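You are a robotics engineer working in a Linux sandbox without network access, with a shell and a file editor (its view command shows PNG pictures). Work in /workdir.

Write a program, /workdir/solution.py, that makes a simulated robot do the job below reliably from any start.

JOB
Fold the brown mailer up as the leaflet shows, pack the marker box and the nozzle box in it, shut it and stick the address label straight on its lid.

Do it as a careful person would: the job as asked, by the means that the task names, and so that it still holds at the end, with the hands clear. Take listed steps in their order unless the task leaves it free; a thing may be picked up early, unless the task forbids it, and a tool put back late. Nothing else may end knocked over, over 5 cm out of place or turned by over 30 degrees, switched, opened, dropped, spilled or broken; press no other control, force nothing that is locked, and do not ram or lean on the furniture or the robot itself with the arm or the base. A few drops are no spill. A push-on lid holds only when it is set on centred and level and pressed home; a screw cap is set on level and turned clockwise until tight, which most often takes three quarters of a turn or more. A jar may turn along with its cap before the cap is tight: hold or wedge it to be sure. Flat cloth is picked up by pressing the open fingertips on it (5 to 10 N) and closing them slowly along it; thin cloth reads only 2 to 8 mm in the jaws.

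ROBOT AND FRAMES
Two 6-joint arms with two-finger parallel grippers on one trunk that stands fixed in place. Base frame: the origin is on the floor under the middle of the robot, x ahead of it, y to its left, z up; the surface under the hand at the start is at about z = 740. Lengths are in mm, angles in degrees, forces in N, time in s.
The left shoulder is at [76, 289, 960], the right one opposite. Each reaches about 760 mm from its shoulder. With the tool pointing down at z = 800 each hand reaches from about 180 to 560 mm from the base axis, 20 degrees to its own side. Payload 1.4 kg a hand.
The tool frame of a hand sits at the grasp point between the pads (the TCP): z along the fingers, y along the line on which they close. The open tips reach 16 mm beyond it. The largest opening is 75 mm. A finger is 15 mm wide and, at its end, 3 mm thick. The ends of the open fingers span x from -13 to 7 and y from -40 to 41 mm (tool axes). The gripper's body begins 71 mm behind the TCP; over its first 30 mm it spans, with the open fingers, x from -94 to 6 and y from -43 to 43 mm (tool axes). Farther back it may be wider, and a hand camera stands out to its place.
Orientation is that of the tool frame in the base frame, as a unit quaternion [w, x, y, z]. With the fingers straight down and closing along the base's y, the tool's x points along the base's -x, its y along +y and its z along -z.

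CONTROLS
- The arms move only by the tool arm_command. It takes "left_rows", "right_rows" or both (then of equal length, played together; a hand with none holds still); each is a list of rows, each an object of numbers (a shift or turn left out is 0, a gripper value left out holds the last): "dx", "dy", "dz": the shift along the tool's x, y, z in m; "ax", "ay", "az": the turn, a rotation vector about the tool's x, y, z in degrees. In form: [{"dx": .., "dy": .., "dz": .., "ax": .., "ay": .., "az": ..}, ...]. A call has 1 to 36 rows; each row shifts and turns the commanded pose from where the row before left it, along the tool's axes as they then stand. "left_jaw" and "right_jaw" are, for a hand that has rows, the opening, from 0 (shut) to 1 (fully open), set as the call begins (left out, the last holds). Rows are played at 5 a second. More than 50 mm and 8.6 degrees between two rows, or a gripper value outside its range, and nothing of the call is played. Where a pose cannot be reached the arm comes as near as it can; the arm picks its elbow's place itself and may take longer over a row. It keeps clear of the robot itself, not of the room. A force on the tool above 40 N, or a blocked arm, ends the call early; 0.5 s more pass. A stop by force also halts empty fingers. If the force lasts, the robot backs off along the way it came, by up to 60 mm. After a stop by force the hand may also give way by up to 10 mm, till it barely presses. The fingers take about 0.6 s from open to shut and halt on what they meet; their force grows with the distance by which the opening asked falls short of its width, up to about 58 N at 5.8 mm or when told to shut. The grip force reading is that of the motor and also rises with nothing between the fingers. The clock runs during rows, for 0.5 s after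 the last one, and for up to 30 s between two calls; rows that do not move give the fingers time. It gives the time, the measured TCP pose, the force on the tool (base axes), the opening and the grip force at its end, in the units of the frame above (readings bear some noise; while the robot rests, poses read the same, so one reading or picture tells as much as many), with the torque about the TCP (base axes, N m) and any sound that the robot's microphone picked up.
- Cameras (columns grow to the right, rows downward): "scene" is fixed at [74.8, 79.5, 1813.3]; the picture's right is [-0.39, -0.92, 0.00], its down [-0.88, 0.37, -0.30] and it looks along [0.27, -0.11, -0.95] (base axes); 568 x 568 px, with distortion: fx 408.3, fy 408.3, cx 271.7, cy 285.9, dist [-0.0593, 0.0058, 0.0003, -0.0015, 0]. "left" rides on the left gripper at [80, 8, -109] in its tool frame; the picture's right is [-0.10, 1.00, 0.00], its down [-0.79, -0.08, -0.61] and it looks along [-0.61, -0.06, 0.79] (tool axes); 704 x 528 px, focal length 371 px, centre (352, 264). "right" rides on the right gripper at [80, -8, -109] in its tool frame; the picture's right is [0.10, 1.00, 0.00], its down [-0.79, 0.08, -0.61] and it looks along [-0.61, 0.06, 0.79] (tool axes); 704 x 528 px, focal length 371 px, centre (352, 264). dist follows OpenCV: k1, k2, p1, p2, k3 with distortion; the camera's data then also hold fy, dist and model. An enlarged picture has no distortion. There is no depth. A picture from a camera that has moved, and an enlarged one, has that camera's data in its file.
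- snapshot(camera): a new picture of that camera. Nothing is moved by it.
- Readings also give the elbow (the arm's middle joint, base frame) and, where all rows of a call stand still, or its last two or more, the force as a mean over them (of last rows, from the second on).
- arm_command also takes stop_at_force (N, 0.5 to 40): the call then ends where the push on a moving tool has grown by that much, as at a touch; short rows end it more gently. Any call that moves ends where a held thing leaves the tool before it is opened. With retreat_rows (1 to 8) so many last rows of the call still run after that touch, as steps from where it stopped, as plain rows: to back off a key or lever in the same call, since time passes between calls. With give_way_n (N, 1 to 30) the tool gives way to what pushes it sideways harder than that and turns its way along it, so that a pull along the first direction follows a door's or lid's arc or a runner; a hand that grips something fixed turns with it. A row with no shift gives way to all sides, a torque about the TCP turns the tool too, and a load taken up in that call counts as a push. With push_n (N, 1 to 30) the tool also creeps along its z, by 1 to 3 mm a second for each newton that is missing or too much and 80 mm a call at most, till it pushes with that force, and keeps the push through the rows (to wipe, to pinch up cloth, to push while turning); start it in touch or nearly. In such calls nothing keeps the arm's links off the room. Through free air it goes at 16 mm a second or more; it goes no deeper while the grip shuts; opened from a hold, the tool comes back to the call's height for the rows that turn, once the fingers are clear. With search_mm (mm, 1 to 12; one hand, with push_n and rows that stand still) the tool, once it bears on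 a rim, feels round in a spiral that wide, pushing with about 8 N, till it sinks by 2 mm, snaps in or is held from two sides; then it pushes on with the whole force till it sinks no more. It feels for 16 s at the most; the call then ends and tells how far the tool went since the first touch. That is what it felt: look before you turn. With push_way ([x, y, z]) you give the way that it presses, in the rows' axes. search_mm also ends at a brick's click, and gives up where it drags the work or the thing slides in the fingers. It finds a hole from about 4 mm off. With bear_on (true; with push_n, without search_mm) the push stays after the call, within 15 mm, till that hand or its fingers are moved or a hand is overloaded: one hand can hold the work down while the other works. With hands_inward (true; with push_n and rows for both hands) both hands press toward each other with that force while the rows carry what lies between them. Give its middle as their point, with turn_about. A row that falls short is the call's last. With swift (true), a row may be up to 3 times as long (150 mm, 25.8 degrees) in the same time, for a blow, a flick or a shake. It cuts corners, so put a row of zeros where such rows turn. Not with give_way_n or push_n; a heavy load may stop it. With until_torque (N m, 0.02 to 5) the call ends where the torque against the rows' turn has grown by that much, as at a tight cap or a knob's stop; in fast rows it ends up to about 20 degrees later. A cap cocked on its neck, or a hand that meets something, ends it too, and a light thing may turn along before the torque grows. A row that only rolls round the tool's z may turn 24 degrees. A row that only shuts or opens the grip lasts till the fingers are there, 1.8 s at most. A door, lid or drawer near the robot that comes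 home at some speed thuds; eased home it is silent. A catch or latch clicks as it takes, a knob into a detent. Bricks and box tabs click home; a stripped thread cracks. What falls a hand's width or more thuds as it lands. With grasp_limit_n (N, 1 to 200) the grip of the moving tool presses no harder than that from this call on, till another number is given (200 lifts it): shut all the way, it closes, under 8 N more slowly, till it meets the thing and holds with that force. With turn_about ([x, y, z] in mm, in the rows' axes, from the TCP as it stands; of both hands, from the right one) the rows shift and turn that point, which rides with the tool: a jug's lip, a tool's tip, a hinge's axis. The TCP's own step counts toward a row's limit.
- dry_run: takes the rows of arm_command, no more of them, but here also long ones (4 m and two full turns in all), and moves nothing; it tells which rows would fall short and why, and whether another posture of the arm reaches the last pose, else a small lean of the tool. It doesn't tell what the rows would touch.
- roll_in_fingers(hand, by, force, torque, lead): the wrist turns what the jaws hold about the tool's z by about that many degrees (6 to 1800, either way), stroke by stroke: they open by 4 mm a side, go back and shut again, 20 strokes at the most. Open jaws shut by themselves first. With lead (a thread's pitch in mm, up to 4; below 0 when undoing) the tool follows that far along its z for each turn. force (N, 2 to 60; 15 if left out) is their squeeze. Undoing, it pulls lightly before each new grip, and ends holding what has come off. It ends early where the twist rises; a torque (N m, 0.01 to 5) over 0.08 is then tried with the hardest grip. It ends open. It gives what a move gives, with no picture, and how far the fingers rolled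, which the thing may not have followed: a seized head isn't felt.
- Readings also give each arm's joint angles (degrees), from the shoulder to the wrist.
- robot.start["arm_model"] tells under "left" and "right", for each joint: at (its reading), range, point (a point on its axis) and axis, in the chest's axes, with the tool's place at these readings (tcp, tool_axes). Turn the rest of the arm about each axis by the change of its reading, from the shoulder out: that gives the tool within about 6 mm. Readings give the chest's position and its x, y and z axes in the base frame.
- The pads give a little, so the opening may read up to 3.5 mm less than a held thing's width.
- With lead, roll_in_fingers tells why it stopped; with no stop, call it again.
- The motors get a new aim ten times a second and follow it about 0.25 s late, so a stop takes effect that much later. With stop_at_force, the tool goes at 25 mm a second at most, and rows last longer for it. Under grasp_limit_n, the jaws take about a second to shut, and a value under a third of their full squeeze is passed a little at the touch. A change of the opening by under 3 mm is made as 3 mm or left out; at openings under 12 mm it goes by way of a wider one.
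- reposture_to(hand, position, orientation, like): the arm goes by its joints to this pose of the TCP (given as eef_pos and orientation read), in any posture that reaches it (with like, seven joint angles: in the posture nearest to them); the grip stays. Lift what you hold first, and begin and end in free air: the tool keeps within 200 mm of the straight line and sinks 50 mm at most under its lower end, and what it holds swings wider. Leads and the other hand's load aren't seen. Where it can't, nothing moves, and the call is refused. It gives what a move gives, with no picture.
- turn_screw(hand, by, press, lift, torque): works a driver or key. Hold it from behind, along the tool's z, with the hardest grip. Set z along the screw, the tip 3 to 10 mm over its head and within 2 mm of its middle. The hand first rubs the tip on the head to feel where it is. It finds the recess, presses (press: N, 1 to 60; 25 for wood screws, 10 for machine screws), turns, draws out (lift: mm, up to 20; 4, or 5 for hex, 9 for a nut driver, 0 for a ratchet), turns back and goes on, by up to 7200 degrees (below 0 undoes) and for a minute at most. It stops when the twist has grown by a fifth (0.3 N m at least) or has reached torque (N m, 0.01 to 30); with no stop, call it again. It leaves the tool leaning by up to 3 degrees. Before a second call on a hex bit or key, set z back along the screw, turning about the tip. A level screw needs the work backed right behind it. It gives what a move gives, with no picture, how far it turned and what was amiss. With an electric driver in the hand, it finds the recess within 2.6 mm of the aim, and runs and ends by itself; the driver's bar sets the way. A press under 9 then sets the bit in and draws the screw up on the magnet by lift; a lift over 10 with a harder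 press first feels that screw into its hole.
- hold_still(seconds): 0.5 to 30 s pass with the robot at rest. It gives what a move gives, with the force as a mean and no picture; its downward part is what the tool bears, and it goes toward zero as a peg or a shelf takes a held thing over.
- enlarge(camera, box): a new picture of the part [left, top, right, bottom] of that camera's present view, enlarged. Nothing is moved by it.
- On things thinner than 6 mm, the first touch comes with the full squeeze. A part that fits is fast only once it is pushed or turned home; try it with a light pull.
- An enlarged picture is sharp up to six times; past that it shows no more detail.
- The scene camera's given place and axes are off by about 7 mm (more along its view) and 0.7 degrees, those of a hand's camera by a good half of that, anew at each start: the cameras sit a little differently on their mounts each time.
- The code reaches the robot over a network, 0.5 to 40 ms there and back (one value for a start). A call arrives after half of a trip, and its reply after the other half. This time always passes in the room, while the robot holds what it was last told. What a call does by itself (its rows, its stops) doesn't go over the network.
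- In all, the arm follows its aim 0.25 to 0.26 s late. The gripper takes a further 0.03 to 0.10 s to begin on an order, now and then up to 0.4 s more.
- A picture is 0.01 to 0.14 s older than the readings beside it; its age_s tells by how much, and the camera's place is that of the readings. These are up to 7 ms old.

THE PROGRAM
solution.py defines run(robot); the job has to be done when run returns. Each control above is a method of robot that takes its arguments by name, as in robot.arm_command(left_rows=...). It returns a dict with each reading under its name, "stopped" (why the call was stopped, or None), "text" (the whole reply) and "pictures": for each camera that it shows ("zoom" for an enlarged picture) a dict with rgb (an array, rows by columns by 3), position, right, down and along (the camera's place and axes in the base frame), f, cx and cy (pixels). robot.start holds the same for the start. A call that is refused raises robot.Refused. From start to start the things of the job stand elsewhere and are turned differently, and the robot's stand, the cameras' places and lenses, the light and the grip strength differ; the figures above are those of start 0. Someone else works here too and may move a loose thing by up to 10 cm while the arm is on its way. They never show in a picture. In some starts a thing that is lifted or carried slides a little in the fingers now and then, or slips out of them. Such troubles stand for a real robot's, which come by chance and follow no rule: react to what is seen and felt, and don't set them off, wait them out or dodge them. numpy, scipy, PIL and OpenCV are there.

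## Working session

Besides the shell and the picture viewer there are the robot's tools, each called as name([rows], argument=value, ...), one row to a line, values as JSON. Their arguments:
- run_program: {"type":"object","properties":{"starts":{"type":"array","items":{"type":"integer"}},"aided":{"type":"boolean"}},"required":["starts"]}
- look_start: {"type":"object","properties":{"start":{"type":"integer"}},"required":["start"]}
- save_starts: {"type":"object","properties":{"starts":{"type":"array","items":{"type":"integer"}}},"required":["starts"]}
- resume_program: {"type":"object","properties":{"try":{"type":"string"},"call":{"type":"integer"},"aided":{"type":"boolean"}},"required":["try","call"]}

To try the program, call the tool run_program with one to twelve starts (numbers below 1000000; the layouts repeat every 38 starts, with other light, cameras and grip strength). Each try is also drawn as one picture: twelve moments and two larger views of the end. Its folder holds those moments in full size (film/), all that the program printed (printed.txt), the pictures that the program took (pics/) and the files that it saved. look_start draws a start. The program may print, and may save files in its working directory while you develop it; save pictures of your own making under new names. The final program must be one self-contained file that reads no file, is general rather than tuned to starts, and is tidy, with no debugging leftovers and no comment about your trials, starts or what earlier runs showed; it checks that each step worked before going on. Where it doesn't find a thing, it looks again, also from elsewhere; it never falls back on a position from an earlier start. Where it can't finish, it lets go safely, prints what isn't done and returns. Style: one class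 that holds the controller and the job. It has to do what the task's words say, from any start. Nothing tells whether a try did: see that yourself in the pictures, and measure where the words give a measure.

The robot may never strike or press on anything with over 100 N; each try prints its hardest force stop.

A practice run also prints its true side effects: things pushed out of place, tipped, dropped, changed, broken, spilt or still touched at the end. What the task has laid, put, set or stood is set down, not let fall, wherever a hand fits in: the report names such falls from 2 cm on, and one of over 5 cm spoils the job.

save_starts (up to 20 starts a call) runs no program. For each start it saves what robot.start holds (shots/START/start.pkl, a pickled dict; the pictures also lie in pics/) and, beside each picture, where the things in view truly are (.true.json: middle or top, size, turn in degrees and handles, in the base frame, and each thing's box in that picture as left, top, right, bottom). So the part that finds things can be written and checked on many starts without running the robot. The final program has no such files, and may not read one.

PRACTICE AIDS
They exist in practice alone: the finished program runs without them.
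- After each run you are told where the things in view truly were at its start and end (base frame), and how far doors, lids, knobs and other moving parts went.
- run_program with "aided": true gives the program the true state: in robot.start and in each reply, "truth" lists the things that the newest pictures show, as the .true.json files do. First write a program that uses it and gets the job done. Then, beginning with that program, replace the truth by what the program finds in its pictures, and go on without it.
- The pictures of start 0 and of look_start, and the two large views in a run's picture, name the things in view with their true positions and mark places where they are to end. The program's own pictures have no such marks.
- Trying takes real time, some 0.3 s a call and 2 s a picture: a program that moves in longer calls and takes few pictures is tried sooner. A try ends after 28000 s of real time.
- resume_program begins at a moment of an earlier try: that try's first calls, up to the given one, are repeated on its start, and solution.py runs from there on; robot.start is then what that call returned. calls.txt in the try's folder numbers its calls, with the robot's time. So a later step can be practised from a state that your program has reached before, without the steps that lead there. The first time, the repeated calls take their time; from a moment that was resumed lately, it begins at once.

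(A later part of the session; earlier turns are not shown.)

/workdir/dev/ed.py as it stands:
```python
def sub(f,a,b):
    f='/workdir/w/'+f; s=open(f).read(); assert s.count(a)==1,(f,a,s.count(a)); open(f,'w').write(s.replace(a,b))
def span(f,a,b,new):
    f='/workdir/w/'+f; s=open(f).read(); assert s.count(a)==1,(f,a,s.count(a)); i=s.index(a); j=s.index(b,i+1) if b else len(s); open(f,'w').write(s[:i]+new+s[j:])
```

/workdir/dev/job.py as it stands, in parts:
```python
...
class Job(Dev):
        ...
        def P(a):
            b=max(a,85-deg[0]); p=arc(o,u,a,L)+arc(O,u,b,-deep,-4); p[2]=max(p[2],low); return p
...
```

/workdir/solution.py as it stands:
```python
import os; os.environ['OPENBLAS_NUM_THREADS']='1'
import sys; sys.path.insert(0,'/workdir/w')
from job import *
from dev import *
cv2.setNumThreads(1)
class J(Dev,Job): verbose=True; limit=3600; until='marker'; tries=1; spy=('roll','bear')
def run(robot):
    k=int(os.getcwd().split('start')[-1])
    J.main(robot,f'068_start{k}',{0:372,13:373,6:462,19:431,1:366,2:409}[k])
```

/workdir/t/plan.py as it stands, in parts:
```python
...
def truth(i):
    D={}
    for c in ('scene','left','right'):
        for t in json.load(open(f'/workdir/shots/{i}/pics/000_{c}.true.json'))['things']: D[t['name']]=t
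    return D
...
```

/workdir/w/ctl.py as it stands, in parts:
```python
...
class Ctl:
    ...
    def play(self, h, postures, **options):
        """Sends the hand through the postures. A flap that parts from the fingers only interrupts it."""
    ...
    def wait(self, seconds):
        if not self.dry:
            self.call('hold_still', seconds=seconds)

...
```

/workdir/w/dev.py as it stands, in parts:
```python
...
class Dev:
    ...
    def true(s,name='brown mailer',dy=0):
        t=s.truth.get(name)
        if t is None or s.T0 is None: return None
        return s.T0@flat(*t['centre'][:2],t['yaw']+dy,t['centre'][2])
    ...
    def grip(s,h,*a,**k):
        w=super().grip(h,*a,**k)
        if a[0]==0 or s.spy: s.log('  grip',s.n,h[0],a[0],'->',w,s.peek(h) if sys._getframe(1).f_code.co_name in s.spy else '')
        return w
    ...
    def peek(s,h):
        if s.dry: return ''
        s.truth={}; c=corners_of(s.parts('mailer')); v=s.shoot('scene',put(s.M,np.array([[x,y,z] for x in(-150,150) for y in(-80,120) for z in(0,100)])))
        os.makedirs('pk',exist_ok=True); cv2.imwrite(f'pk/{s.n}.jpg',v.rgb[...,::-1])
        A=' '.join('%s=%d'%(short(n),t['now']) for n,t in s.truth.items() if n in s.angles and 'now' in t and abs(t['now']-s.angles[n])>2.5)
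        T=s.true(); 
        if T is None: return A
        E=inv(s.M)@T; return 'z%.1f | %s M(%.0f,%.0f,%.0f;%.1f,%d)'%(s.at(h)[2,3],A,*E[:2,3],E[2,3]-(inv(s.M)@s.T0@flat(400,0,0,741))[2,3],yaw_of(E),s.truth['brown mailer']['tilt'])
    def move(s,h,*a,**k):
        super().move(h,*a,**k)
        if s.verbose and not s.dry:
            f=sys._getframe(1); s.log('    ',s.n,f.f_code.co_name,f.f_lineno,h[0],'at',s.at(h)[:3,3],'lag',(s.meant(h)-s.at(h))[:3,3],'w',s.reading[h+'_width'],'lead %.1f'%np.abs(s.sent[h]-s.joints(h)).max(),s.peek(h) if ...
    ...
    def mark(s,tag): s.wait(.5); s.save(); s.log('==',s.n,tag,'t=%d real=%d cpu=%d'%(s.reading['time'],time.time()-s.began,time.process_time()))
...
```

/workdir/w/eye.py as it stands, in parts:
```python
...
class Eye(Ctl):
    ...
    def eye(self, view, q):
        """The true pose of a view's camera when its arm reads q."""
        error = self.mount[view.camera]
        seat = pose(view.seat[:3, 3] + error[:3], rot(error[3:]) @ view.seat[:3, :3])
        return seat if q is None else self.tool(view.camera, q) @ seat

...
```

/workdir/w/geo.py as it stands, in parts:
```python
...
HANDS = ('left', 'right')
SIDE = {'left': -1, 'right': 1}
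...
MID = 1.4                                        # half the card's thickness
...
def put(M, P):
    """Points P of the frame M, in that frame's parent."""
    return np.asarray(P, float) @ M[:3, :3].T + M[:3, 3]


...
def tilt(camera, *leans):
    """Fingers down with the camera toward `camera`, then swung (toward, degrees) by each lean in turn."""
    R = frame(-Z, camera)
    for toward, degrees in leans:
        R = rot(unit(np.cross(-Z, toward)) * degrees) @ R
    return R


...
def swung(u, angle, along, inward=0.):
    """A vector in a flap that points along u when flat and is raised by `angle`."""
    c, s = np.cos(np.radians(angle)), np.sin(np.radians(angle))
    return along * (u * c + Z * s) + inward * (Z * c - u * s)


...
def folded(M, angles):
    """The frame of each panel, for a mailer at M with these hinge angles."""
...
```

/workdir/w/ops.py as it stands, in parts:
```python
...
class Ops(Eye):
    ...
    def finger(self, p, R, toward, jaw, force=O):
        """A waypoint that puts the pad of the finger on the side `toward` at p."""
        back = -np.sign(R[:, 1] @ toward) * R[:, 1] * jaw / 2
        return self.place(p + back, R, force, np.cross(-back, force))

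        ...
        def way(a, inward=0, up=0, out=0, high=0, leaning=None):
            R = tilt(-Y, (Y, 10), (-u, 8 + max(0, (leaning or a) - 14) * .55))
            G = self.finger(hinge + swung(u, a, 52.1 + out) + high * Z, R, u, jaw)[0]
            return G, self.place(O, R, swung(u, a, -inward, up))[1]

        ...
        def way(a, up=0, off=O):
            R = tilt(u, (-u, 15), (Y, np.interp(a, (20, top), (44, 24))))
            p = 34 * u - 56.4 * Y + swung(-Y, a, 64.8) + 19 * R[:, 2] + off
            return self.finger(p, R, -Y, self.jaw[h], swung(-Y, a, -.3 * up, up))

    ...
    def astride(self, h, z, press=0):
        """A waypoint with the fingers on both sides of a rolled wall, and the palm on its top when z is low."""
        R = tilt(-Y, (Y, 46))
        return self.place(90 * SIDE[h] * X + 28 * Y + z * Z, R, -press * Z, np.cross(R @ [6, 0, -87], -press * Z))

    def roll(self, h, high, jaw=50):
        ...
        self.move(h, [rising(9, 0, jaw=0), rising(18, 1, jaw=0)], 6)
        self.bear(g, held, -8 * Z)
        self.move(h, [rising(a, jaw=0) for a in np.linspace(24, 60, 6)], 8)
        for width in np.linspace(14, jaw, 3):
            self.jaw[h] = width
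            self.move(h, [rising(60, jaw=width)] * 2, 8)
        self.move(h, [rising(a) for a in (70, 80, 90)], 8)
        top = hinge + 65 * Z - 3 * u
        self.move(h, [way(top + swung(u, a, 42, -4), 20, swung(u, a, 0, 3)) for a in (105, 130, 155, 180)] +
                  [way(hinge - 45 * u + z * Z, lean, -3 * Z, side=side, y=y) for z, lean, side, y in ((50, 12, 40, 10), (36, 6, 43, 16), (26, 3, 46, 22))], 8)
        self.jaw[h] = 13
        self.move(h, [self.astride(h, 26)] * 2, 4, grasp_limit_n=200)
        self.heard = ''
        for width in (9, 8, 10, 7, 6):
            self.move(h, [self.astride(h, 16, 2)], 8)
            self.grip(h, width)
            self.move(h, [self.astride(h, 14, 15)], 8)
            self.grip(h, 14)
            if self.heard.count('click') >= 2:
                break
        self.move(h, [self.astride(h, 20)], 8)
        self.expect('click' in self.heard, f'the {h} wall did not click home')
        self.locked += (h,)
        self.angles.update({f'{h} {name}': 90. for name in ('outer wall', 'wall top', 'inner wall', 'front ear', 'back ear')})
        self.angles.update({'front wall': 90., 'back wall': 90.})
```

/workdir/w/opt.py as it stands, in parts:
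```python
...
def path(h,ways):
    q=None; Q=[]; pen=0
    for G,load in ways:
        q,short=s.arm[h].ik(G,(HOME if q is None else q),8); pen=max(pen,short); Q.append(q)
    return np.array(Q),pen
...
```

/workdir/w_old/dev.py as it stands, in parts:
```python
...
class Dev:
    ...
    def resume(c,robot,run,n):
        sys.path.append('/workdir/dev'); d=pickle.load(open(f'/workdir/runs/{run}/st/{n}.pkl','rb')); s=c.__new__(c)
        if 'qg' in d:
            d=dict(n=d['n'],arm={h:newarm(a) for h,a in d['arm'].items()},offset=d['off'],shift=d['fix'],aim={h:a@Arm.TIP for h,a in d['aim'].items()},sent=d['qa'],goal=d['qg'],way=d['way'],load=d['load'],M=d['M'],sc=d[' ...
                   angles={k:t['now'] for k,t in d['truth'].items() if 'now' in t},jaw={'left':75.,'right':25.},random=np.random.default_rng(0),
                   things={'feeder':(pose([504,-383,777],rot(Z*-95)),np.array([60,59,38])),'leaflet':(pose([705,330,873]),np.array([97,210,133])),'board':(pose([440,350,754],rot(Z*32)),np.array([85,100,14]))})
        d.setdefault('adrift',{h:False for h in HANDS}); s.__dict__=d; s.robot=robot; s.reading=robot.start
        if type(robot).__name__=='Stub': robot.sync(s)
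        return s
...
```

```bash
cd /workdir && python - <<'EOF'
import sys; sys.path.insert(0,'/workdir/dev')
from ed import *
sub('dev.py',"""        T=s.true(); 
""","""        for d in HANDS:
            N=[f'{d} {n}' for n in('outer wall','wall top','inner wall')]
            if all(n in s.truth for n in N) and s.truth[N[2]]['now']>60:
                a={n:s.truth[n]['now'] for n in N}; P=put(folded(np.eye(4),a)[N[2]],[SIDE[d]*230.7,0,MID]); A+=' [%.1f %.1f %.1f tab x%.1f z%.1f]'%(*a.values(),abs(P[0]),P[2])
        T=s.true(); 
""")
span('ops.py',"        for width in (9, 8, 10, 7, 6):","        self.move(h, [self.astride(h, 20)], 8)","""        self.latch(h)

    def latch(self, h):
        self.mark('latch')
        self.grip(h, 15.5)
        self.move(h, [self.astride(h, 16, 2), self.astride(h, 14, 16)], 8)
        for width in (12, 11, 10, 9):
            self.grip(h, width)
            self.grip(h, 15.5)
            if self.heard.count('click') >= 2:
                break
""")
EOF
sed -i "s/spy=('roll','bear')/spy=('latch',)/" solution.py; sed -n 275,300p w/ops.py
```

```text
                  [way(hinge - 45 * u + z * Z, lean, -3 * Z, side=side, y=y) for z, lean, side, y in ((50, 12, 40, 10), (36, 6, 43, 16), (26, 3, 46, 22))], 8)
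        self.jaw[h] = 13
        self.move(h, [self.astride(h, 26)] * 2, 4, grasp_limit_n=200)
        self.heard = ''
        self.latch(h)

    def latch(self, h):
        self.mark('latch')
        self.grip(h, 15.5)
        self.move(h, [self.astride(h, 16, 2), self.astride(h, 14, 16)], 8)
        for width in (12, 11, 10, 9):
            self.grip(h, width)
            self.grip(h, 15.5)
            if self.heard.count('click') >= 2:
                break
        self.move(h, [self.astride(h, 20)], 8)
        self.expect('click' in self.heard, f'the {h} wall did not click home')
        self.locked += (h,)
        self.angles.update({f'{h} {name}': 90. for name in ('outer wall', 'wall top', 'inner wall', 'front ear', 'back ear')})
        self.angles.update({'front wall': 90., 'back wall': 90.})
```

resume_program(try="068_start13", call=373, aided=true)

```text
start 13: the program ran to its end; ended at 680 s after 58 calls; force stops 0; side effects: none; picture: runs/070_start13/film.png
truly, at the start (base frame, mm): brown mailer middle [287.0, 113.0, 741.0], turned -102.0 degrees; marker box middle [345.0, 510.0, 758.0], turned -28.0 degrees; brown mailer inside top [291.0, 112.0, 743.0], turned -102.0 degrees; nozzle box middle [419.0, 471.0, 758.0], turned -28.0 degrees; address label middle [417.0, -276.0, 815.0], turned -60.0 degrees; brown mailer right outer wall middle [260.0, -10.0, 741.0], turned to -0.0 degrees (shut 90.0, open 0.0); brown mailer right wall top middle [252.0, -45.0, 741.0], turned to 0.0 degrees (shut 90.0, open 0.0); brown mailer right back ear middle [348.0, -18.0, 741.0], turned to 0.0 degrees (shut 90.0, open 0.0); brown mailer right inner wall middle [244.0, -79.0, 741.0], turned to 0.0 degrees (shut 90.0, open 0.0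); brown mailer right front ear middle [176.0, 20.0, 741.0], turned to -0.0 degrees (shut 90.0, open 0.0); brown mailer back wall middle [374.0, 94.0, 741.0], turned to -0.0 degrees (shut 90.0, open 0.0); brown mailer front wall middle [200.0, 132.0, 741.0], turned to 0.0 degrees (shut 90.0, open 0.0); brown mailer right lid wing middle [436.0, -28.0, 741.0], turned to 0.0 degrees (shut 90.0, open 0.0); brown mailer lid middle [459.0, 75.0, 741.0], turned to -0.0 degrees (shut 90.0, open 0.0); brown mailer left outer wall middle [314.0, 236.0, 741.0], turned to -0.0 degrees (shut 90.0, open 0.0); brown mailer left back ear middle [397.0, 207.0, 741.0], turned to 0.0 degrees (shut 90.0, open 0.0)
truly, at the end (base frame, mm): brown mailer middle [386.0, 45.0, 741.0], turned -86.0 degrees; marker box middle [345.0, 510.0, 758.0], turned -28.0 degrees; brown mailer inside top [390.0, 45.0, 743.0], turned -86.0 degrees; nozzle box middle [419.0, 471.0, 758.0], turned -28.0 degrees; address label middle [417.0, -276.0, 815.0], turned -60.0 degrees; web order board middle [378.0, 482.0, 744.0], turned -28.0 degrees; label feeder middle [452.0, -256.0, 777.0], turned -60.0 degrees; brown mailer left wall top middle [377.0, 178.0, 796.0], turned to 38.5 degrees (shut 90.0, open 0.0); brown mailer left inner wall middle [379.0, 150.0, 814.0], turned to 61.9 degrees (shut 90.0, open 0.0); brown mailer left outer wall middle [378.0, 158.0, 767.0], turned to 51.7 degrees (shut 90.0, open 0.0); brown mailer left front ear middle [344.0, 133.0, 776.0], turned to 88.9 degrees (shut 90.0, open 0.0); brown mailer right inner wall middle [399.0, -152.0, 742.0], turned to -0.2 degrees (shut 90.0, open 0.0); brown mailer left back ear middle [441.0, 144.0, 781.0], turned to 76.3 degrees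 (shut 90.0, open 0.0); brown mailer left lid wing middle [523.0, 160.0, 823.0], turned to 0.4 degrees (shut 90.0, open 0.0); brown mailer right wall top middle [396.0, -117.0, 742.0], turned to 0.2 degrees (shut 90.0, open 0.0); web order leaflet middle [645.0, 420.0, 873.0], turned -90.0 degrees
truly, parts that move: brown mailer right outer wall turns from 90 (shut) to 0 (open) degrees: -0 at the start, -0 to 2.5 on the way, 0.7 at the end; brown mailer right wall top turns from 90 (shut) to 0 (open) degrees: 0 at the start, 0 to 0.2 on the way, 0.2 at the end; brown mailer right back ear turns from 90 (shut) to 0 (open) degrees: 0 at the start, 0 to 87.7 on the way, 81.3 at the end; brown mailer right inner wall turns from 90 (shut) to 0 (open) degrees: 0 at the start, -0.2 to 0 on the way, -0.2 at the end; brown mailer right front ear turns from 90 (shut) to 0 (open) degrees: -0 at the start, -0 to 85 on the way, 79.4 at the end; brown mailer back wall turns from 90 (shut) to 0 (open) degrees: -0 at the start, -0 to 86.2 on the way, 58 at the end; brown mailer front wall turns from 90 (shut) to 0 (open) degrees: 0 at the start, 0 to 82.1 on the way, 82.1 at the end; brown mailer right lid wing turns from 90 (shut) to 0 (open) degrees: 0 at the start, 0 to 0.6 on the way, 0.6 at the end
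```

```bash
cd /workdir; grep -A70 "== .* latch" runs/070_start13/log.txt | cut -c1-190
```

```text
== 400 latch t=645 real=123 cpu=1
  grip 401 l 15.5 -> 16.1 z24.2 | liw=111 low=89 lbe=89 lwt=60 lfe=89 bw=86 [89.7 60.9 111.9 tab x79.1 z4.8] M(3,0,0;-2.2,0)
     403 latch 284 l at [-83.6  24.6  12.4] lag [-6.4  3.4  1.6] w 15.0 lead 7.5 z12.4 | low=89 liw=101 lbe=89 lwt=71 lfe=90 bw=86 [89.9 71.8 101.4 tab x79.0 z3.5] M(3,0,0;-2.2,0)
  grip 405 l 12 -> 14.2 z12.7 | low=90 liw=102 lbe=89 lwt=70 lfe=91 bw=86 [90.1 70.9 102.8 tab x79.6 z3.5] M(3,0,0;-2.2,0)
  grip 407 l 15.5 -> 15.6 z12.7 | low=90 liw=102 lbe=89 lwt=70 lfe=91 bw=86 [90.1 70.9 102.8 tab x79.6 z3.5] M(3,0,0;-2.2,0)
  grip 409 l 11 -> 13.9 z12.8 | low=90 liw=104 lbe=92 lwt=69 lfe=91 bw=86 [90.5 69.8 104.4 tab x80.2 z3.5] M(3,0,0;-2.2,0)
  grip 411 l 15.5 -> 16.1 z12.9 | low=90 liw=103 lbe=89 lwt=70 lfe=91 bw=86 [90.2 70.3 103.9 tab x80.2 z3.5] M(3,0,0;-2.2,0)
  grip 413 l 10 -> 13.1 z12.9 | low=90 liw=105 lbe=91 lwt=69 lfe=91 bw=86 [90.5 69.4 105.4 tab x80.9 z3.5] M(3,0,0;-2.2,0)
  grip 415 l 15.5 -> 16.1 z12.8 | low=89 liw=103 lbe=89 lwt=71 lfe=89 bw=86 [89.5 71.0 103.7 tab x80.7 z3.5] M(3,0,0;-2.2,0)
  grip 417 l 9 -> 12.2 z12.9 | low=90 liw=107 lbe=91 lwt=68 lfe=91 bw=86 [90.5 68.9 107.0 tab x82.1 z3.4] M(3,0,0;-2.2,0)
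  grip 419 l 15.5 -> 15.2 z12.8 | low=89 liw=105 lbe=89 lwt=70 lfe=89 bw=86 [89.7 70.1 105.9 tab x82.2 z3.4] M(3,0,0;-2.2,0)
     421 latch 290 l at [-84.9  30.2  20.9] lag [-5.1 -2.2 -0.9] w 15.2 lead 1.3 z20.9 | liw=107 low=89 lbe=89 lwt=67 lfe=89 bw=86 [89.6 67.3 107.1 tab x80.5 z3.9] M(3,0,0;-2.2,0)
  !! 422 the left wall did not click home
  PRINT Trouble while trying to lock the first side wall: the left wall did not click home.
     423 lift 274 l at [-86.4  -6.9  68.2] lag [-3.7  4.   3.1] w 15.8 lead 1.9 
  grip 424 r 16.1 -> 16.1 
     425 lift 274 r at [97.3  3.  80.4] lag [ 0.1 -0.3 -2.4] w 16.1 lead 0.6 
  look 430 step slr moved 20 M(382,44,-86) err (-5,1,-0.3) 0.52/319 0.80/516 lwt 13/38 liw 15/61 low 57/51 lfe 83/88 riw -1/0 lbe 82/76 rwt 2/0 bw 46/? row 3/? 1.5s
== 431 GAVE UP t=680 real=244 cpu=3
```

```bash
cd /workdir; python - <<'EOF'
import sys; sys.path.insert(0,'/workdir/dev')
from ed import *
span('ops.py',"        self.move(h, [way(top + swung(u, a, 42, -4), 20, swung","        self.move(h, [self.astride(h, 20)], 8)","""        self.move(h, [way(top + swung(u, a, 42, -4), 20, swung(u, a, 0, 3)) for a in (105, 130, 155, 180)] + [way(48 * u + 54 * Z, 10, -3 * Z, side=40, y=10)], 8)
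        self.latch(h)

    def latch(self, h):
        u = SIDE[h] * X
        self.mark('latch')
        self.peek(h)
        self.jaw[h] = 28
        self.move(h, [self.finger(69 * u + 12 * Y + 52 * Z, tilt(-Y, (Y, 42)), -u, 28, -3 * Z)], 4, grasp_limit_n=200)
        self.move(h, [self.finger(69 * u + 18 * Y + 40 * Z, tilt(-Y, (Y, 44)), -u, 28, -5 * Z)], 4)
        self.move(h, [self.finger(69 * u + 24 * Y + 28 * Z, tilt(-Y, (Y, 46)), -u, 28, -4 * Z)], 4)
        self.wait(6)
        self.jaw[h], self.heard = 13, ''
        self.move(h, [self.astride(h, 24)] * 2, 4)
        for press in (14, 18, 22):
            self.move(h, [self.astride(h, 19)], 8)
            self.grip(h, 0, 30)
            self.move(h, [self.astride(h, 15, 3), self.astride(h, 14, press)], 8)
            self.grip(h, 15)
            if self.heard.count('click') >= 2:
                break
""")
EOF
```

```text
(no output)
```

resume_program(try="068_start13", call=373, aided=true)

```text
start 13: the program ran to its end; ended at 698 s after 68 calls; force stops 0; side effects: none; picture: runs/071_start13/film.png
truly, at the start (base frame, mm): brown mailer middle [287.0, 113.0, 741.0], turned -102.0 degrees; marker box middle [345.0, 510.0, 758.0], turned -28.0 degrees; brown mailer inside top [291.0, 112.0, 743.0], turned -102.0 degrees; nozzle box middle [419.0, 471.0, 758.0], turned -28.0 degrees; address label middle [417.0, -276.0, 815.0], turned -60.0 degrees; brown mailer right outer wall middle [260.0, -10.0, 741.0], turned to -0.0 degrees (shut 90.0, open 0.0); brown mailer right wall top middle [252.0, -45.0, 741.0], turned to 0.0 degrees (shut 90.0, open 0.0); brown mailer right back ear middle [348.0, -18.0, 741.0], turned to 0.0 degrees (shut 90.0, open 0.0); brown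 mailer right inner wall middle [244.0, -79.0, 741.0], turned to 0.0 degrees (shut 90.0, open 0.0); brown mailer right front ear middle [176.0, 20.0, 741.0], turned to -0.0 degrees (shut 90.0, open 0.0); brown mailer back wall middle [374.0, 94.0, 741.0], turned to -0.0 degrees (shut 90.0, open 0.0); brown mailer front wall middle [200.0, 132.0, 741.0], turned to 0.0 degrees (shut 90.0, open 0.0); brown mailer right lid wing middle [436.0, -28.0, 741.0], turned to 0.0 degrees (shut 90.0, open 0.0); brown mailer lid middle [459.0, 75.0, 741.0], turned to -0.0 degrees (shut 90.0, open 0.0); brown mailer left outer wall middle [314.0, 236.0, 741.0], turned to -0.0 degrees (shut 90.0, open 0.0); brown mailer left back ear middle [397.0, 207.0, 741.0], turned to 0.0 degrees (shut 90.0, open 0.0)
truly, at the end (base frame, mm): brown mailer middle [389.0, 44.0, 741.0], turned -88.0 degrees; marker box middle [345.0, 510.0, 758.0], turned -28.0 degrees; brown mailer inside top [393.0, 44.0, 743.0], turned -88.0 degrees; nozzle box middle [419.0, 471.0, 758.0], turned -28.0 degrees; address label middle [417.0, -276.0, 815.0], turned -60.0 degrees; web order board middle [378.0, 482.0, 744.0], turned -28.0 degrees; label feeder middle [452.0, -256.0, 777.0], turned -60.0 degrees; brown mailer left wall top middle [385.0, 177.0, 796.0], turned to 40.5 degrees (shut 90.0, open 0.0); brown mailer left inner wall middle [386.0, 148.0, 813.0], turned to 62.4 degrees (shut 90.0, open 0.0); brown mailer left outer wall middle [386.0, 157.0, 767.0], turned to 51.4 degrees (shut 90.0, open 0.0); brown mailer left front ear middle [350.0, 133.0, 776.0], turned to 88.8 degrees (shut 90.0, open 0.0); brown mailer right inner wall middle [396.0, -153.0, 742.0], turned to -0.2 degrees (shut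 90.0, open 0.0); brown mailer left back ear middle [448.0, 140.0, 781.0], turned to 80.2 degrees (shut 90.0, open 0.0); brown mailer right wall top middle [395.0, -118.0, 742.0], turned to 0.2 degrees (shut 90.0, open 0.0); brown mailer left lid wing middle [529.0, 154.0, 824.0], turned to 0.4 degrees (shut 90.0, open 0.0); web order leaflet middle [645.0, 420.0, 873.0], turned -90.0 degrees
truly, parts that move: brown mailer right outer wall turns from 90 (shut) to 0 (open) degrees: -0 at the start, -0 to 2 on the way, 0.3 at the end; brown mailer right wall top turns from 90 (shut) to 0 (open) degrees: 0 at the start, 0 to 0.2 on the way, 0.2 at the end; brown mailer right back ear turns from 90 (shut) to 0 (open) degrees: 0 at the start, 0 to 85.6 on the way, 81.3 at the end; brown mailer right inner wall turns from 90 (shut) to 0 (open) degrees: 0 at the start, -0.2 to 0 on the way, -0.2 at the end; brown mailer right front ear turns from 90 (shut) to 0 (open) degrees: -0 at the start, -0 to 85 on the way, 80.8 at the end; brown mailer back wall turns from 90 (shut) to 0 (open) degrees: -0 at the start, -0 to 86.5 on the way, 74.5 at the end; brown mailer front wall turns from 90 (shut) to 0 (open) degrees: 0 at the start, 0 to 82.1 on the way, 82.1 at the end; brown mailer right lid wing turns from 90 (shut) to 0 (open) degrees: 0 at the start, 0 to 0.6 on the way, 0.6 at the end
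```

```bash
cd /workdir; grep -A70 "== .* latch" runs/071_start13/log.txt | cut -c1-190
```

```text
== 396 latch t=640 real=96 cpu=1
     398 latch 282 l at [-76.9   5.5  46.3] lag [-6.1  6.5  5.7] w 28.1 lead 2.4 z46.3 | lwt=74 liw=66 low=87 lfe=89 lbe=89 [87.9 74.8 66.7 tab x46.4 z18.7] M(7,-4,0;-1.2,0)
     400 latch 283 l at [-80.8   4.6  30.1] lag [-2.2 13.4  9.9] w 27.9 lead 1.9 z30.1 | liw=81 low=88 lwt=78 lfe=89 lbe=89 bw=85 [88.8 78.6 81.7 tab x64.5 z6.7] M(7,-4,0;-1.2,0)
     402 latch 284 l at [-83.8   5.7  13. ] lag [ 0.8 18.3 15. ] w 27.9 lead 1.4 z13.0 | low=89 liw=92 lfe=89 lbe=89 lwt=77 bw=85 [89.1 77.1 92.7 tab x75.0 z3.7] M(7,-4,0;-1.2,0)
     405 latch 287 l at [-86.2  25.4  23.3] lag [-3.8  2.6  0.7] w 13.1 lead 1.0 z23.3 | liw=106 low=89 rbe=79 lbe=89 lwt=69 lfe=89 bw=86 [89.7 69.4 106.6 tab x82.3 z3.5] M(2,2,0;-4.2,0)
     407 latch 289 l at [-86.   27.5  21.2] lag [-4.   0.5 -2.1] w 13.3 lead 1.2 z21.2 | liw=106 low=89 rbe=78 lbe=89 lwt=69 lfe=89 bw=86 [89.7 69.6 106.5 tab x82.4 z3.5] M(1,2,0;-4.2,0)
  grip 409 l 0 -> 8.9 z20.8 | liw=111 low=90 rbe=79 lbe=89 lwt=68 lfe=89 bw=86 [90.0 68.9 111.1 tab x86.9 z3.3] M(2,2,0;-4.2,0)
     411 latch 291 l at [-87.2  26.2  18.2] lag [-2.8  1.8 -4.2] w 8.7 lead 7.0 z18.2 | liw=111 low=90 rbe=79 lbe=89 lwt=68 lfe=89 bw=86 [90.1 68.3 111.7 tab x86.9 z3.4] M(2,2,0;-4.2,0)
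  grip 413 l 15 -> 15.0 z13.2 | low=89 liw=108 rbe=79 lbe=89 lwt=69 lfe=89 bw=86 [89.8 69.9 108.5 tab x85.0 z3.3] M(2,2,0;-4.2,0)
     415 latch 289 l at [-86.7  27.3  19.3] lag [-3.3  0.7 -0.3] w 15.0 lead 1.0 z19.3 | low=89 liw=107 rbe=79 lbe=89 lwt=68 lfe=89 bw=86 [89.7 68.2 107.5 tab x82.0 z3.7] M(1,2,0;-4.2,0)
  grip 417 l 0 -> 8.9 z19.4 | low=90 liw=110 rbe=79 lbe=89 lwt=69 lfe=89 bw=86 [90.0 69.2 110.8 tab x86.8 z3.3] M(1,2,1;-4.2,0)
     419 latch 291 l at [-87.4  23.5  14.7] lag [-2.6  4.5 -0.7] w 8.7 lead 9.0 z14.7 | low=90 liw=111 rbe=79 lbe=89 lwt=68 lfe=89 bw=86 [90.1 68.7 111.4 tab x87.0 z3.4] M(1,2,0;-4.2,0)
  grip 421 l 15 -> 15.0 z12.4 | low=89 liw=107 rbe=79 lbe=89 lwt=70 lfe=89 bw=86 [89.8 70.2 107.6 tab x84.3 z3.3] M(1,2,0;-4.2,0)
     423 latch 289 l at [-86.9  26.2  18.1] lag [-3.1  1.8  0.9] w 14.8 lead 0.8 z18.1 | low=89 liw=107 rbe=79 lbe=89 lwt=68 lfe=89 bw=86 [89.7 68.7 107.5 tab x82.5 z3.6] M(1,3,0;-4.2,0)
  grip 425 l 0 -> 8.9 z18.2 | low=90 liw=110 rbe=79 lbe=89 lwt=69 lfe=89 bw=86 [90.0 69.3 110.7 tab x86.8 z3.3] M(1,3,1;-4.2,0)
     427 latch 291 l at [-88.7  20.3   9.7] lag [-1.3  7.7  4.3] w 8.7 lead 11.1 z9.7 | low=90 liw=111 rbe=79 lbe=89 lwt=68 lfe=89 bw=86 [90.0 68.9 111.2 tab x87.0 z3.3] M(1,3,0;-4.2,0)
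  grip 429 l 15 -> 14.8 z9.4 | low=89 liw=107 rbe=79 lbe=89 lwt=70 lfe=89 bw=86 [89.8 70.3 107.4 tab x84.2 z3.3] M(1,3,0;-4.2,0)
     431 latch 295 l at [-87.2  26.5  17.6] lag [-2.8  1.5  2.4] w 14.8 lead 1.2 z17.6 | low=89 liw=107 rbe=79 lbe=89 lwt=68 lfe=89 bw=86 [89.7 68.9 107.7 tab x83.0 z3.5] M(1,3,0;-4.2,0)
  !! 432 the left wall did not click home
  PRINT Trouble while trying to lock the first side wall: the left wall did not click home.
     433 lift 274 l at [-85.7  -7.7  67.3] lag [-4.4  4.7  4.1] w 15.4 lead 1.3 
  grip 434 r 16.1 -> 16.1 
     435 lift 274 r at [100.1   5.   79.1] lag [-2.8 -2.2 -1.1] w 16.1 lead 1.1 
  look 440 step slr moved 14 M(385,41,-88) err (-3,1,0.3) 0.58/323 0.83/460 lwt 1/40 liw 1/62 low 70/51 lfe 83/88 riw 0/0 rwt 0/0 bw 46/? row 0/? 1.4s
== 441 GAVE UP t=697 real=259 cpu=3
```

```bash
cd /workdir && python - <<'EOF'
import sys; sys.path.insert(0,'/workdir/dev')
from ed import *
span('ops.py',"        for press in (14, 18, 22):\n","        self.move(h, [self.astride(h, 20)], 8)","""        for width in (11.5, 11, 10.5, 10, 9.5, 9):
            self.move(h, [self.astride(h, 19)], 12)
            self.jaw[h] = 15
            self.play(h, [self.sent[h]] * 2)
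            self.grip(h, width)
            self.move(h, [self.astride(h, 15, 3), self.astride(h, 14, 21), self.astride(h, 14, 21), self.astride(h, 14, 21)], 12)
            if self.heard.count('click') >= 2:
                break
""")
sub('ops.py',"        self.peek(h)\n","")
EOF
```

```text
(no output)
```

resume_program(try="068_start13", call=373, aided=true)

```text
start 13: the program ran to its end; ended at 774 s after 115 calls; force stops 0; side effects: none; picture: runs/072_start13/film.png
truly, at the start (base frame, mm): brown mailer middle [287.0, 113.0, 741.0], turned -102.0 degrees; marker box middle [345.0, 510.0, 758.0], turned -28.0 degrees; brown mailer inside top [291.0, 112.0, 743.0], turned -102.0 degrees; nozzle box middle [419.0, 471.0, 758.0], turned -28.0 degrees; address label middle [417.0, -276.0, 815.0], turned -60.0 degrees; brown mailer right outer wall middle [260.0, -10.0, 741.0], turned to -0.0 degrees (shut 90.0, open 0.0); brown mailer right wall top middle [252.0, -45.0, 741.0], turned to 0.0 degrees (shut 90.0, open 0.0); brown mailer right back ear middle [348.0, -18.0, 741.0], turned to 0.0 degrees (shut 90.0, open 0.0); brown mailer right inner wall middle [244.0, -79.0, 741.0], turned to 0.0 degrees (shut 90.0, open 0.0); brown mailer right front ear middle [176.0, 20.0, 741.0], turned to -0.0 degrees (shut 90.0, open 0.0); brown mailer back wall middle [374.0, 94.0, 741.0], turned to -0.0 degrees (shut 90.0, open 0.0); brown mailer front wall middle [200.0, 132.0, 741.0], turned to 0.0 degrees (shut 90.0, open 0.0); brown mailer right lid wing middle [436.0, -28.0, 741.0], turned to 0.0 degrees (shut 90.0, open 0.0); brown mailer lid middle [459.0, 75.0, 741.0], turned to -0.0 degrees (shut 90.0, open 0.0); brown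 mailer left outer wall middle [314.0, 236.0, 741.0], turned to -0.0 degrees (shut 90.0, open 0.0); brown mailer left back ear middle [397.0, 207.0, 741.0], turned to 0.0 degrees (shut 90.0, open 0.0)
truly, at the end (base frame, mm): brown mailer middle [367.0, -34.0, 742.0], turned -86.0 degrees; marker box middle [345.0, 510.0, 758.0], turned -28.0 degrees; brown mailer inside top [371.0, -33.0, 743.0], turned -86.0 degrees; nozzle box middle [419.0, 471.0, 758.0], turned -28.0 degrees; address label middle [418.0, -277.0, 815.0], turned -60.0 degrees; web order board middle [378.0, 482.0, 744.0], turned -28.0 degrees; brown mailer right inner wall middle [380.0, -200.0, 809.0], turned to 14.6 degrees (shut 90.0, open 0.0); label feeder middle [453.0, -257.0, 777.0], turned -60.0 degrees; brown mailer right wall top middle [379.0, -185.0, 777.0], turned to 21.2 degrees (shut 90.0, open 0.0); brown mailer right lid wing middle [434.0, -135.0, 862.0], turned to 1.4 degrees (shut 90.0, open 0.0); brown mailer right outer wall middle [376.0, -155.0, 758.0], turned to 30.3 degrees (shut 90.0, open 0.0); brown mailer right front ear middle [343.0, -127.0, 772.0], turned to 85.6 degrees (shut 90.0, open 0.0); brown mailer right back ear middle [407.0, -125.0, 773.0], turned to 81.4 degrees (shut 90.0, open 0.0); brown mailer left lid wing middle [419.0, 77.0, 862.0], turned to 0.4 degrees (shut 90.0, open 0.0); web order leaflet middle [645.0, 420.0, 873.0], turned -90.0 degrees; brown mailer left wall top middle [361.0, 56.0, 807.0], turned to 77.2 degrees (shut 90.0, open 0.0)
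truly, parts that move: brown mailer right outer wall turns from 90 (shut) to 0 (open) degrees: -0 at the start, -0 to 54 on the way, 30.3 at the end; brown mailer right wall top turns from 90 (shut) to 0 (open) degrees: 0 at the start, 0 to 42.9 on the way, 21.2 at the end; brown mailer right back ear turns from 90 (shut) to 0 (open) degrees: 0 at the start, 0 to 85.6 on the way, 81.4 at the end; brown mailer right inner wall turns from 90 (shut) to 0 (open) degrees: 0 at the start, -0.2 to 33.9 on the way, 14.6 at the end; brown mailer right front ear turns from 90 (shut) to 0 (open) degrees: -0 at the start, -0 to 87.3 on the way, 85.6 at the end; brown mailer back wall turns from 90 (shut) to 0 (open) degrees: -0 at the start, -0 to 88.3 on the way, 88.3 at the end; brown mailer front wall turns from 90 (shut) to 0 (open) degrees: 0 at the start, 0 to 91.2 on the way, 90.7 at the end; brown mailer right lid wing turns from 90 (shut) to 0 (open) degrees: 0 at the start, 0 to 6 on the way, 1.4 at the end
```

```bash
cd /workdir; grep -A70 "== .* latch" runs/072_start13/log.txt | sed -e 's/\(low\|liw\|lwt\|lbe\|lfe\|rbe\)=[0-9]* //g' | cut -c1-170
```

```text
== 396 latch t=640 real=94 cpu=1
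     397 latch 281 l at [-75.7   7.1  47.2] lag [-7.3  4.9  4.8] w 28.1 lead 2.9 z47.2 | [88.0 77.7 62.3 tab x45.0 z19.4] M(8,-5,0;-0.2,0)
     399 latch 282 l at [-79.8   5.6  30.3] lag [-3.2 12.4  9.7] w 27.9 lead 2.0 z30.3 | bw=85 [88.8 78.6 81.9 tab x64.7 z6.6] M(8,-5,0;-0.2,0)
     401 latch 283 l at [-82.5   6.   13.8] lag [-0.5 18.  14.3] w 27.9 lead 1.7 z13.8 | bw=85 [89.1 76.9 92.7 tab x74.8 z3.8] M(8,-5,0;-0.2,0)
     404 latch 286 l at [-86.4  22.6  21.4] lag [-3.6  5.4  2.6] w 13.1 lead 1.5 z21.4 | bw=85 [89.7 69.6 106.5 tab x82.4 z3.5] M(2,3,0;-4.2,0)
     406 latch 288 l at [-86.4  25.4  19.7] lag [-3.6  2.6 -0.7] w 13.3 lead 1.3 z19.7 | bw=85 [89.7 69.6 106.5 tab x82.4 z3.5] M(1,3,0;-4.2,0)
  grip 409 l 11.5 -> 12.3 z19.3 | bw=85 [89.8 68.8 108.3 tab x83.5 z3.5] M(1,4,0;-4.2,0)
     411 latch 292 l at [-87.6  20.   10.2] lag [-2.4  8.   3.8] w 12.0 lead 8.7 z10.2 | bw=85 [90.4 68.9 108.5 tab x83.9 z3.4] M(1,4,0;-4.2,0)
  >> 413 stopped in row 10 (left hand): the held thing left the tool; the commanded pose is now the measured one
     415 latch 288 l at [-87.1  25.2  15.6] lag [-2.9  2.8  3.3] w 11.4 lead 1.5 z15.6 | bw=86 [89.8 69.4 108.8 tab x84.8 z3.4] M(1,4,1;-4.2,0)
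  grip 418 l 11 -> 10.8 z16.1 | bw=86 [89.9 69.2 109.7 tab x85.6 z3.3] M(1,4,1;-4.2,0)
     420 latch 292 l at [-88.4  20.7  10.2] lag [-1.6  7.3  3.8] w 11.0 lead 8.4 z10.2 | bw=86 [89.9 69.3 109.6 tab x85.6 z3.3] M(1,4,0;-4.2,0)
     422 latch 288 l at [-87.8  26.   15.8] lag [-2.2  2.   3.2] w 10.8 lead 1.3 z15.8 | bw=86 [89.9 69.2 109.8 tab x85.7 z3.3] M(1,4,1;-4.2,0)
  grip 425 l 10.5 -> 10.8 z18.2 | bw=86 [89.9 69.0 110.2 tab x85.9 z3.4] M(1,4,1;-4.2,0)
  >> 427 heard: click, click
     427 latch 292 l at [-89.   20.    9.2] lag [-1.   8.   4.8] w 10.6 lead 8.5 z9.2 | bw=86 [89.8 80.2 100.1 tab x86.8 z2.1] M(1,4,0;-4.2,0)
     429 latch 295 l at [-88.   26.6  16.6] lag [-2.   1.4  3.4] w 10.6 lead 1.3 z16.6 | bw=87 [89.7 81.2 99.0 tab x86.7 z2.0] M(1,4,2;-4.2,1)
     431 lift 274 l at [-88.7  -2.2  72.6] lag [-1.3 -0.8 -1.2] w 10.4 lead 0.8 
  grip 432 r 16.1 -> 16.1 
     433 lift 274 r at [97.3  1.  75.3] lag [0.1 1.8 2.8] w 16.1 lead 1.0 
  look 440 step slr moved 11 M(389,41,-92) err (-2,0,0.2) 0.92/387 0.96/402 lwt 88/77 riw 0/0 low 90/89 liw 88/101 rwt 0/0 bw 89/? row 0/? 1.1s
== 441 lock the second side wall t=698 real=275 cpu=3
  way carry (395,-90,-105) right front wall [1. 0. 0.] 10 13s
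  look 445 take slr moved 0 M(389,40,-92) err (-1,0,0.1) 0.98/294 rfe 84/74 lwt 88/77 0.2s
     446 take 47 r at [ 45.1 -57.6  42.2] lag [-0.1  1.2  1.2] w 28.3 lead 0.8 
  grip 450 r 0 -> 2.7 
     451 carry 59 r at [ 44.5 -55.5  44.4] lag [ 0.5 -0.9  0. ] w 2.7 lead 0.8 
     452 carry 61 r at [-29.8 -68.2  65.8] lag [ 74.8  11.8 -21.4] w 2.9 lead 11.5 
  >> 454 stopped in row 2 (right hand): the arm was blocked; the commanded pose is now the measured one
  PRINT Trouble while trying to lock the second side wall: the right arm was stopped: stopped in row 2 (right hand): the arm was blocked; the commanded pose is now the me
  grip 455 r 16.9 -> 16.7 
     456 lift 274 r at [ 16.6 -58.2 117.2] lag [-13.9   0.6   4.8] w 16.7 lead 3.5 
  look 464 step slr moved 123 M(414,22,-100) err (-2,-1,0.0) 0.24/80 0.24/80 0.68/239 0.67/235 lwt 88/77 liw 88/101 fw 88/? 1.0s
== 465 lock the second side wall t=737 real=381 cpu=17
  way carry (395,-90,-105) right front wall [1. 0. 0.] 10 11s
  look 469 take slr moved 3 M(415,21,-100) err (-1,1,0.6) 0.71/189 row 0/17 lwt 88/77 0.2s
     470 take 47 r at [ 44.6 -58.1  41.6] lag [0.4 0.5 1.8] w 28.1 lead 0.7 
  grip 472 r 0 -> 2.7 
     473 carry 59 r at [ 45.4 -57.6  42.4] lag [-0.4 -0.   2. ] w 2.7 lead 1.0 
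     474 carry 61 r at [  5.7 -60.5  53.1] lag [39.3  2.9 -8.7] w 2.7 lead 6.0 
  grip 479 r 24 -> 24.7 
     480 lift 274 r at [ 53.6 -60.5  97. ] lag [0.9 1.4 1.6] w 24.1 lead 0.9 
  look 487 step slr moved 100 M(362,-36,-86) err (-3,1,0.5) 0.06/29 0.54/264 0.82/422 0.83/417 riw 0/14 rwt 0/21 row 0/30 lwt 88/77 fw 89/? 1.3s
== 488 GAVE UP t=773 real=472 cpu=30
```

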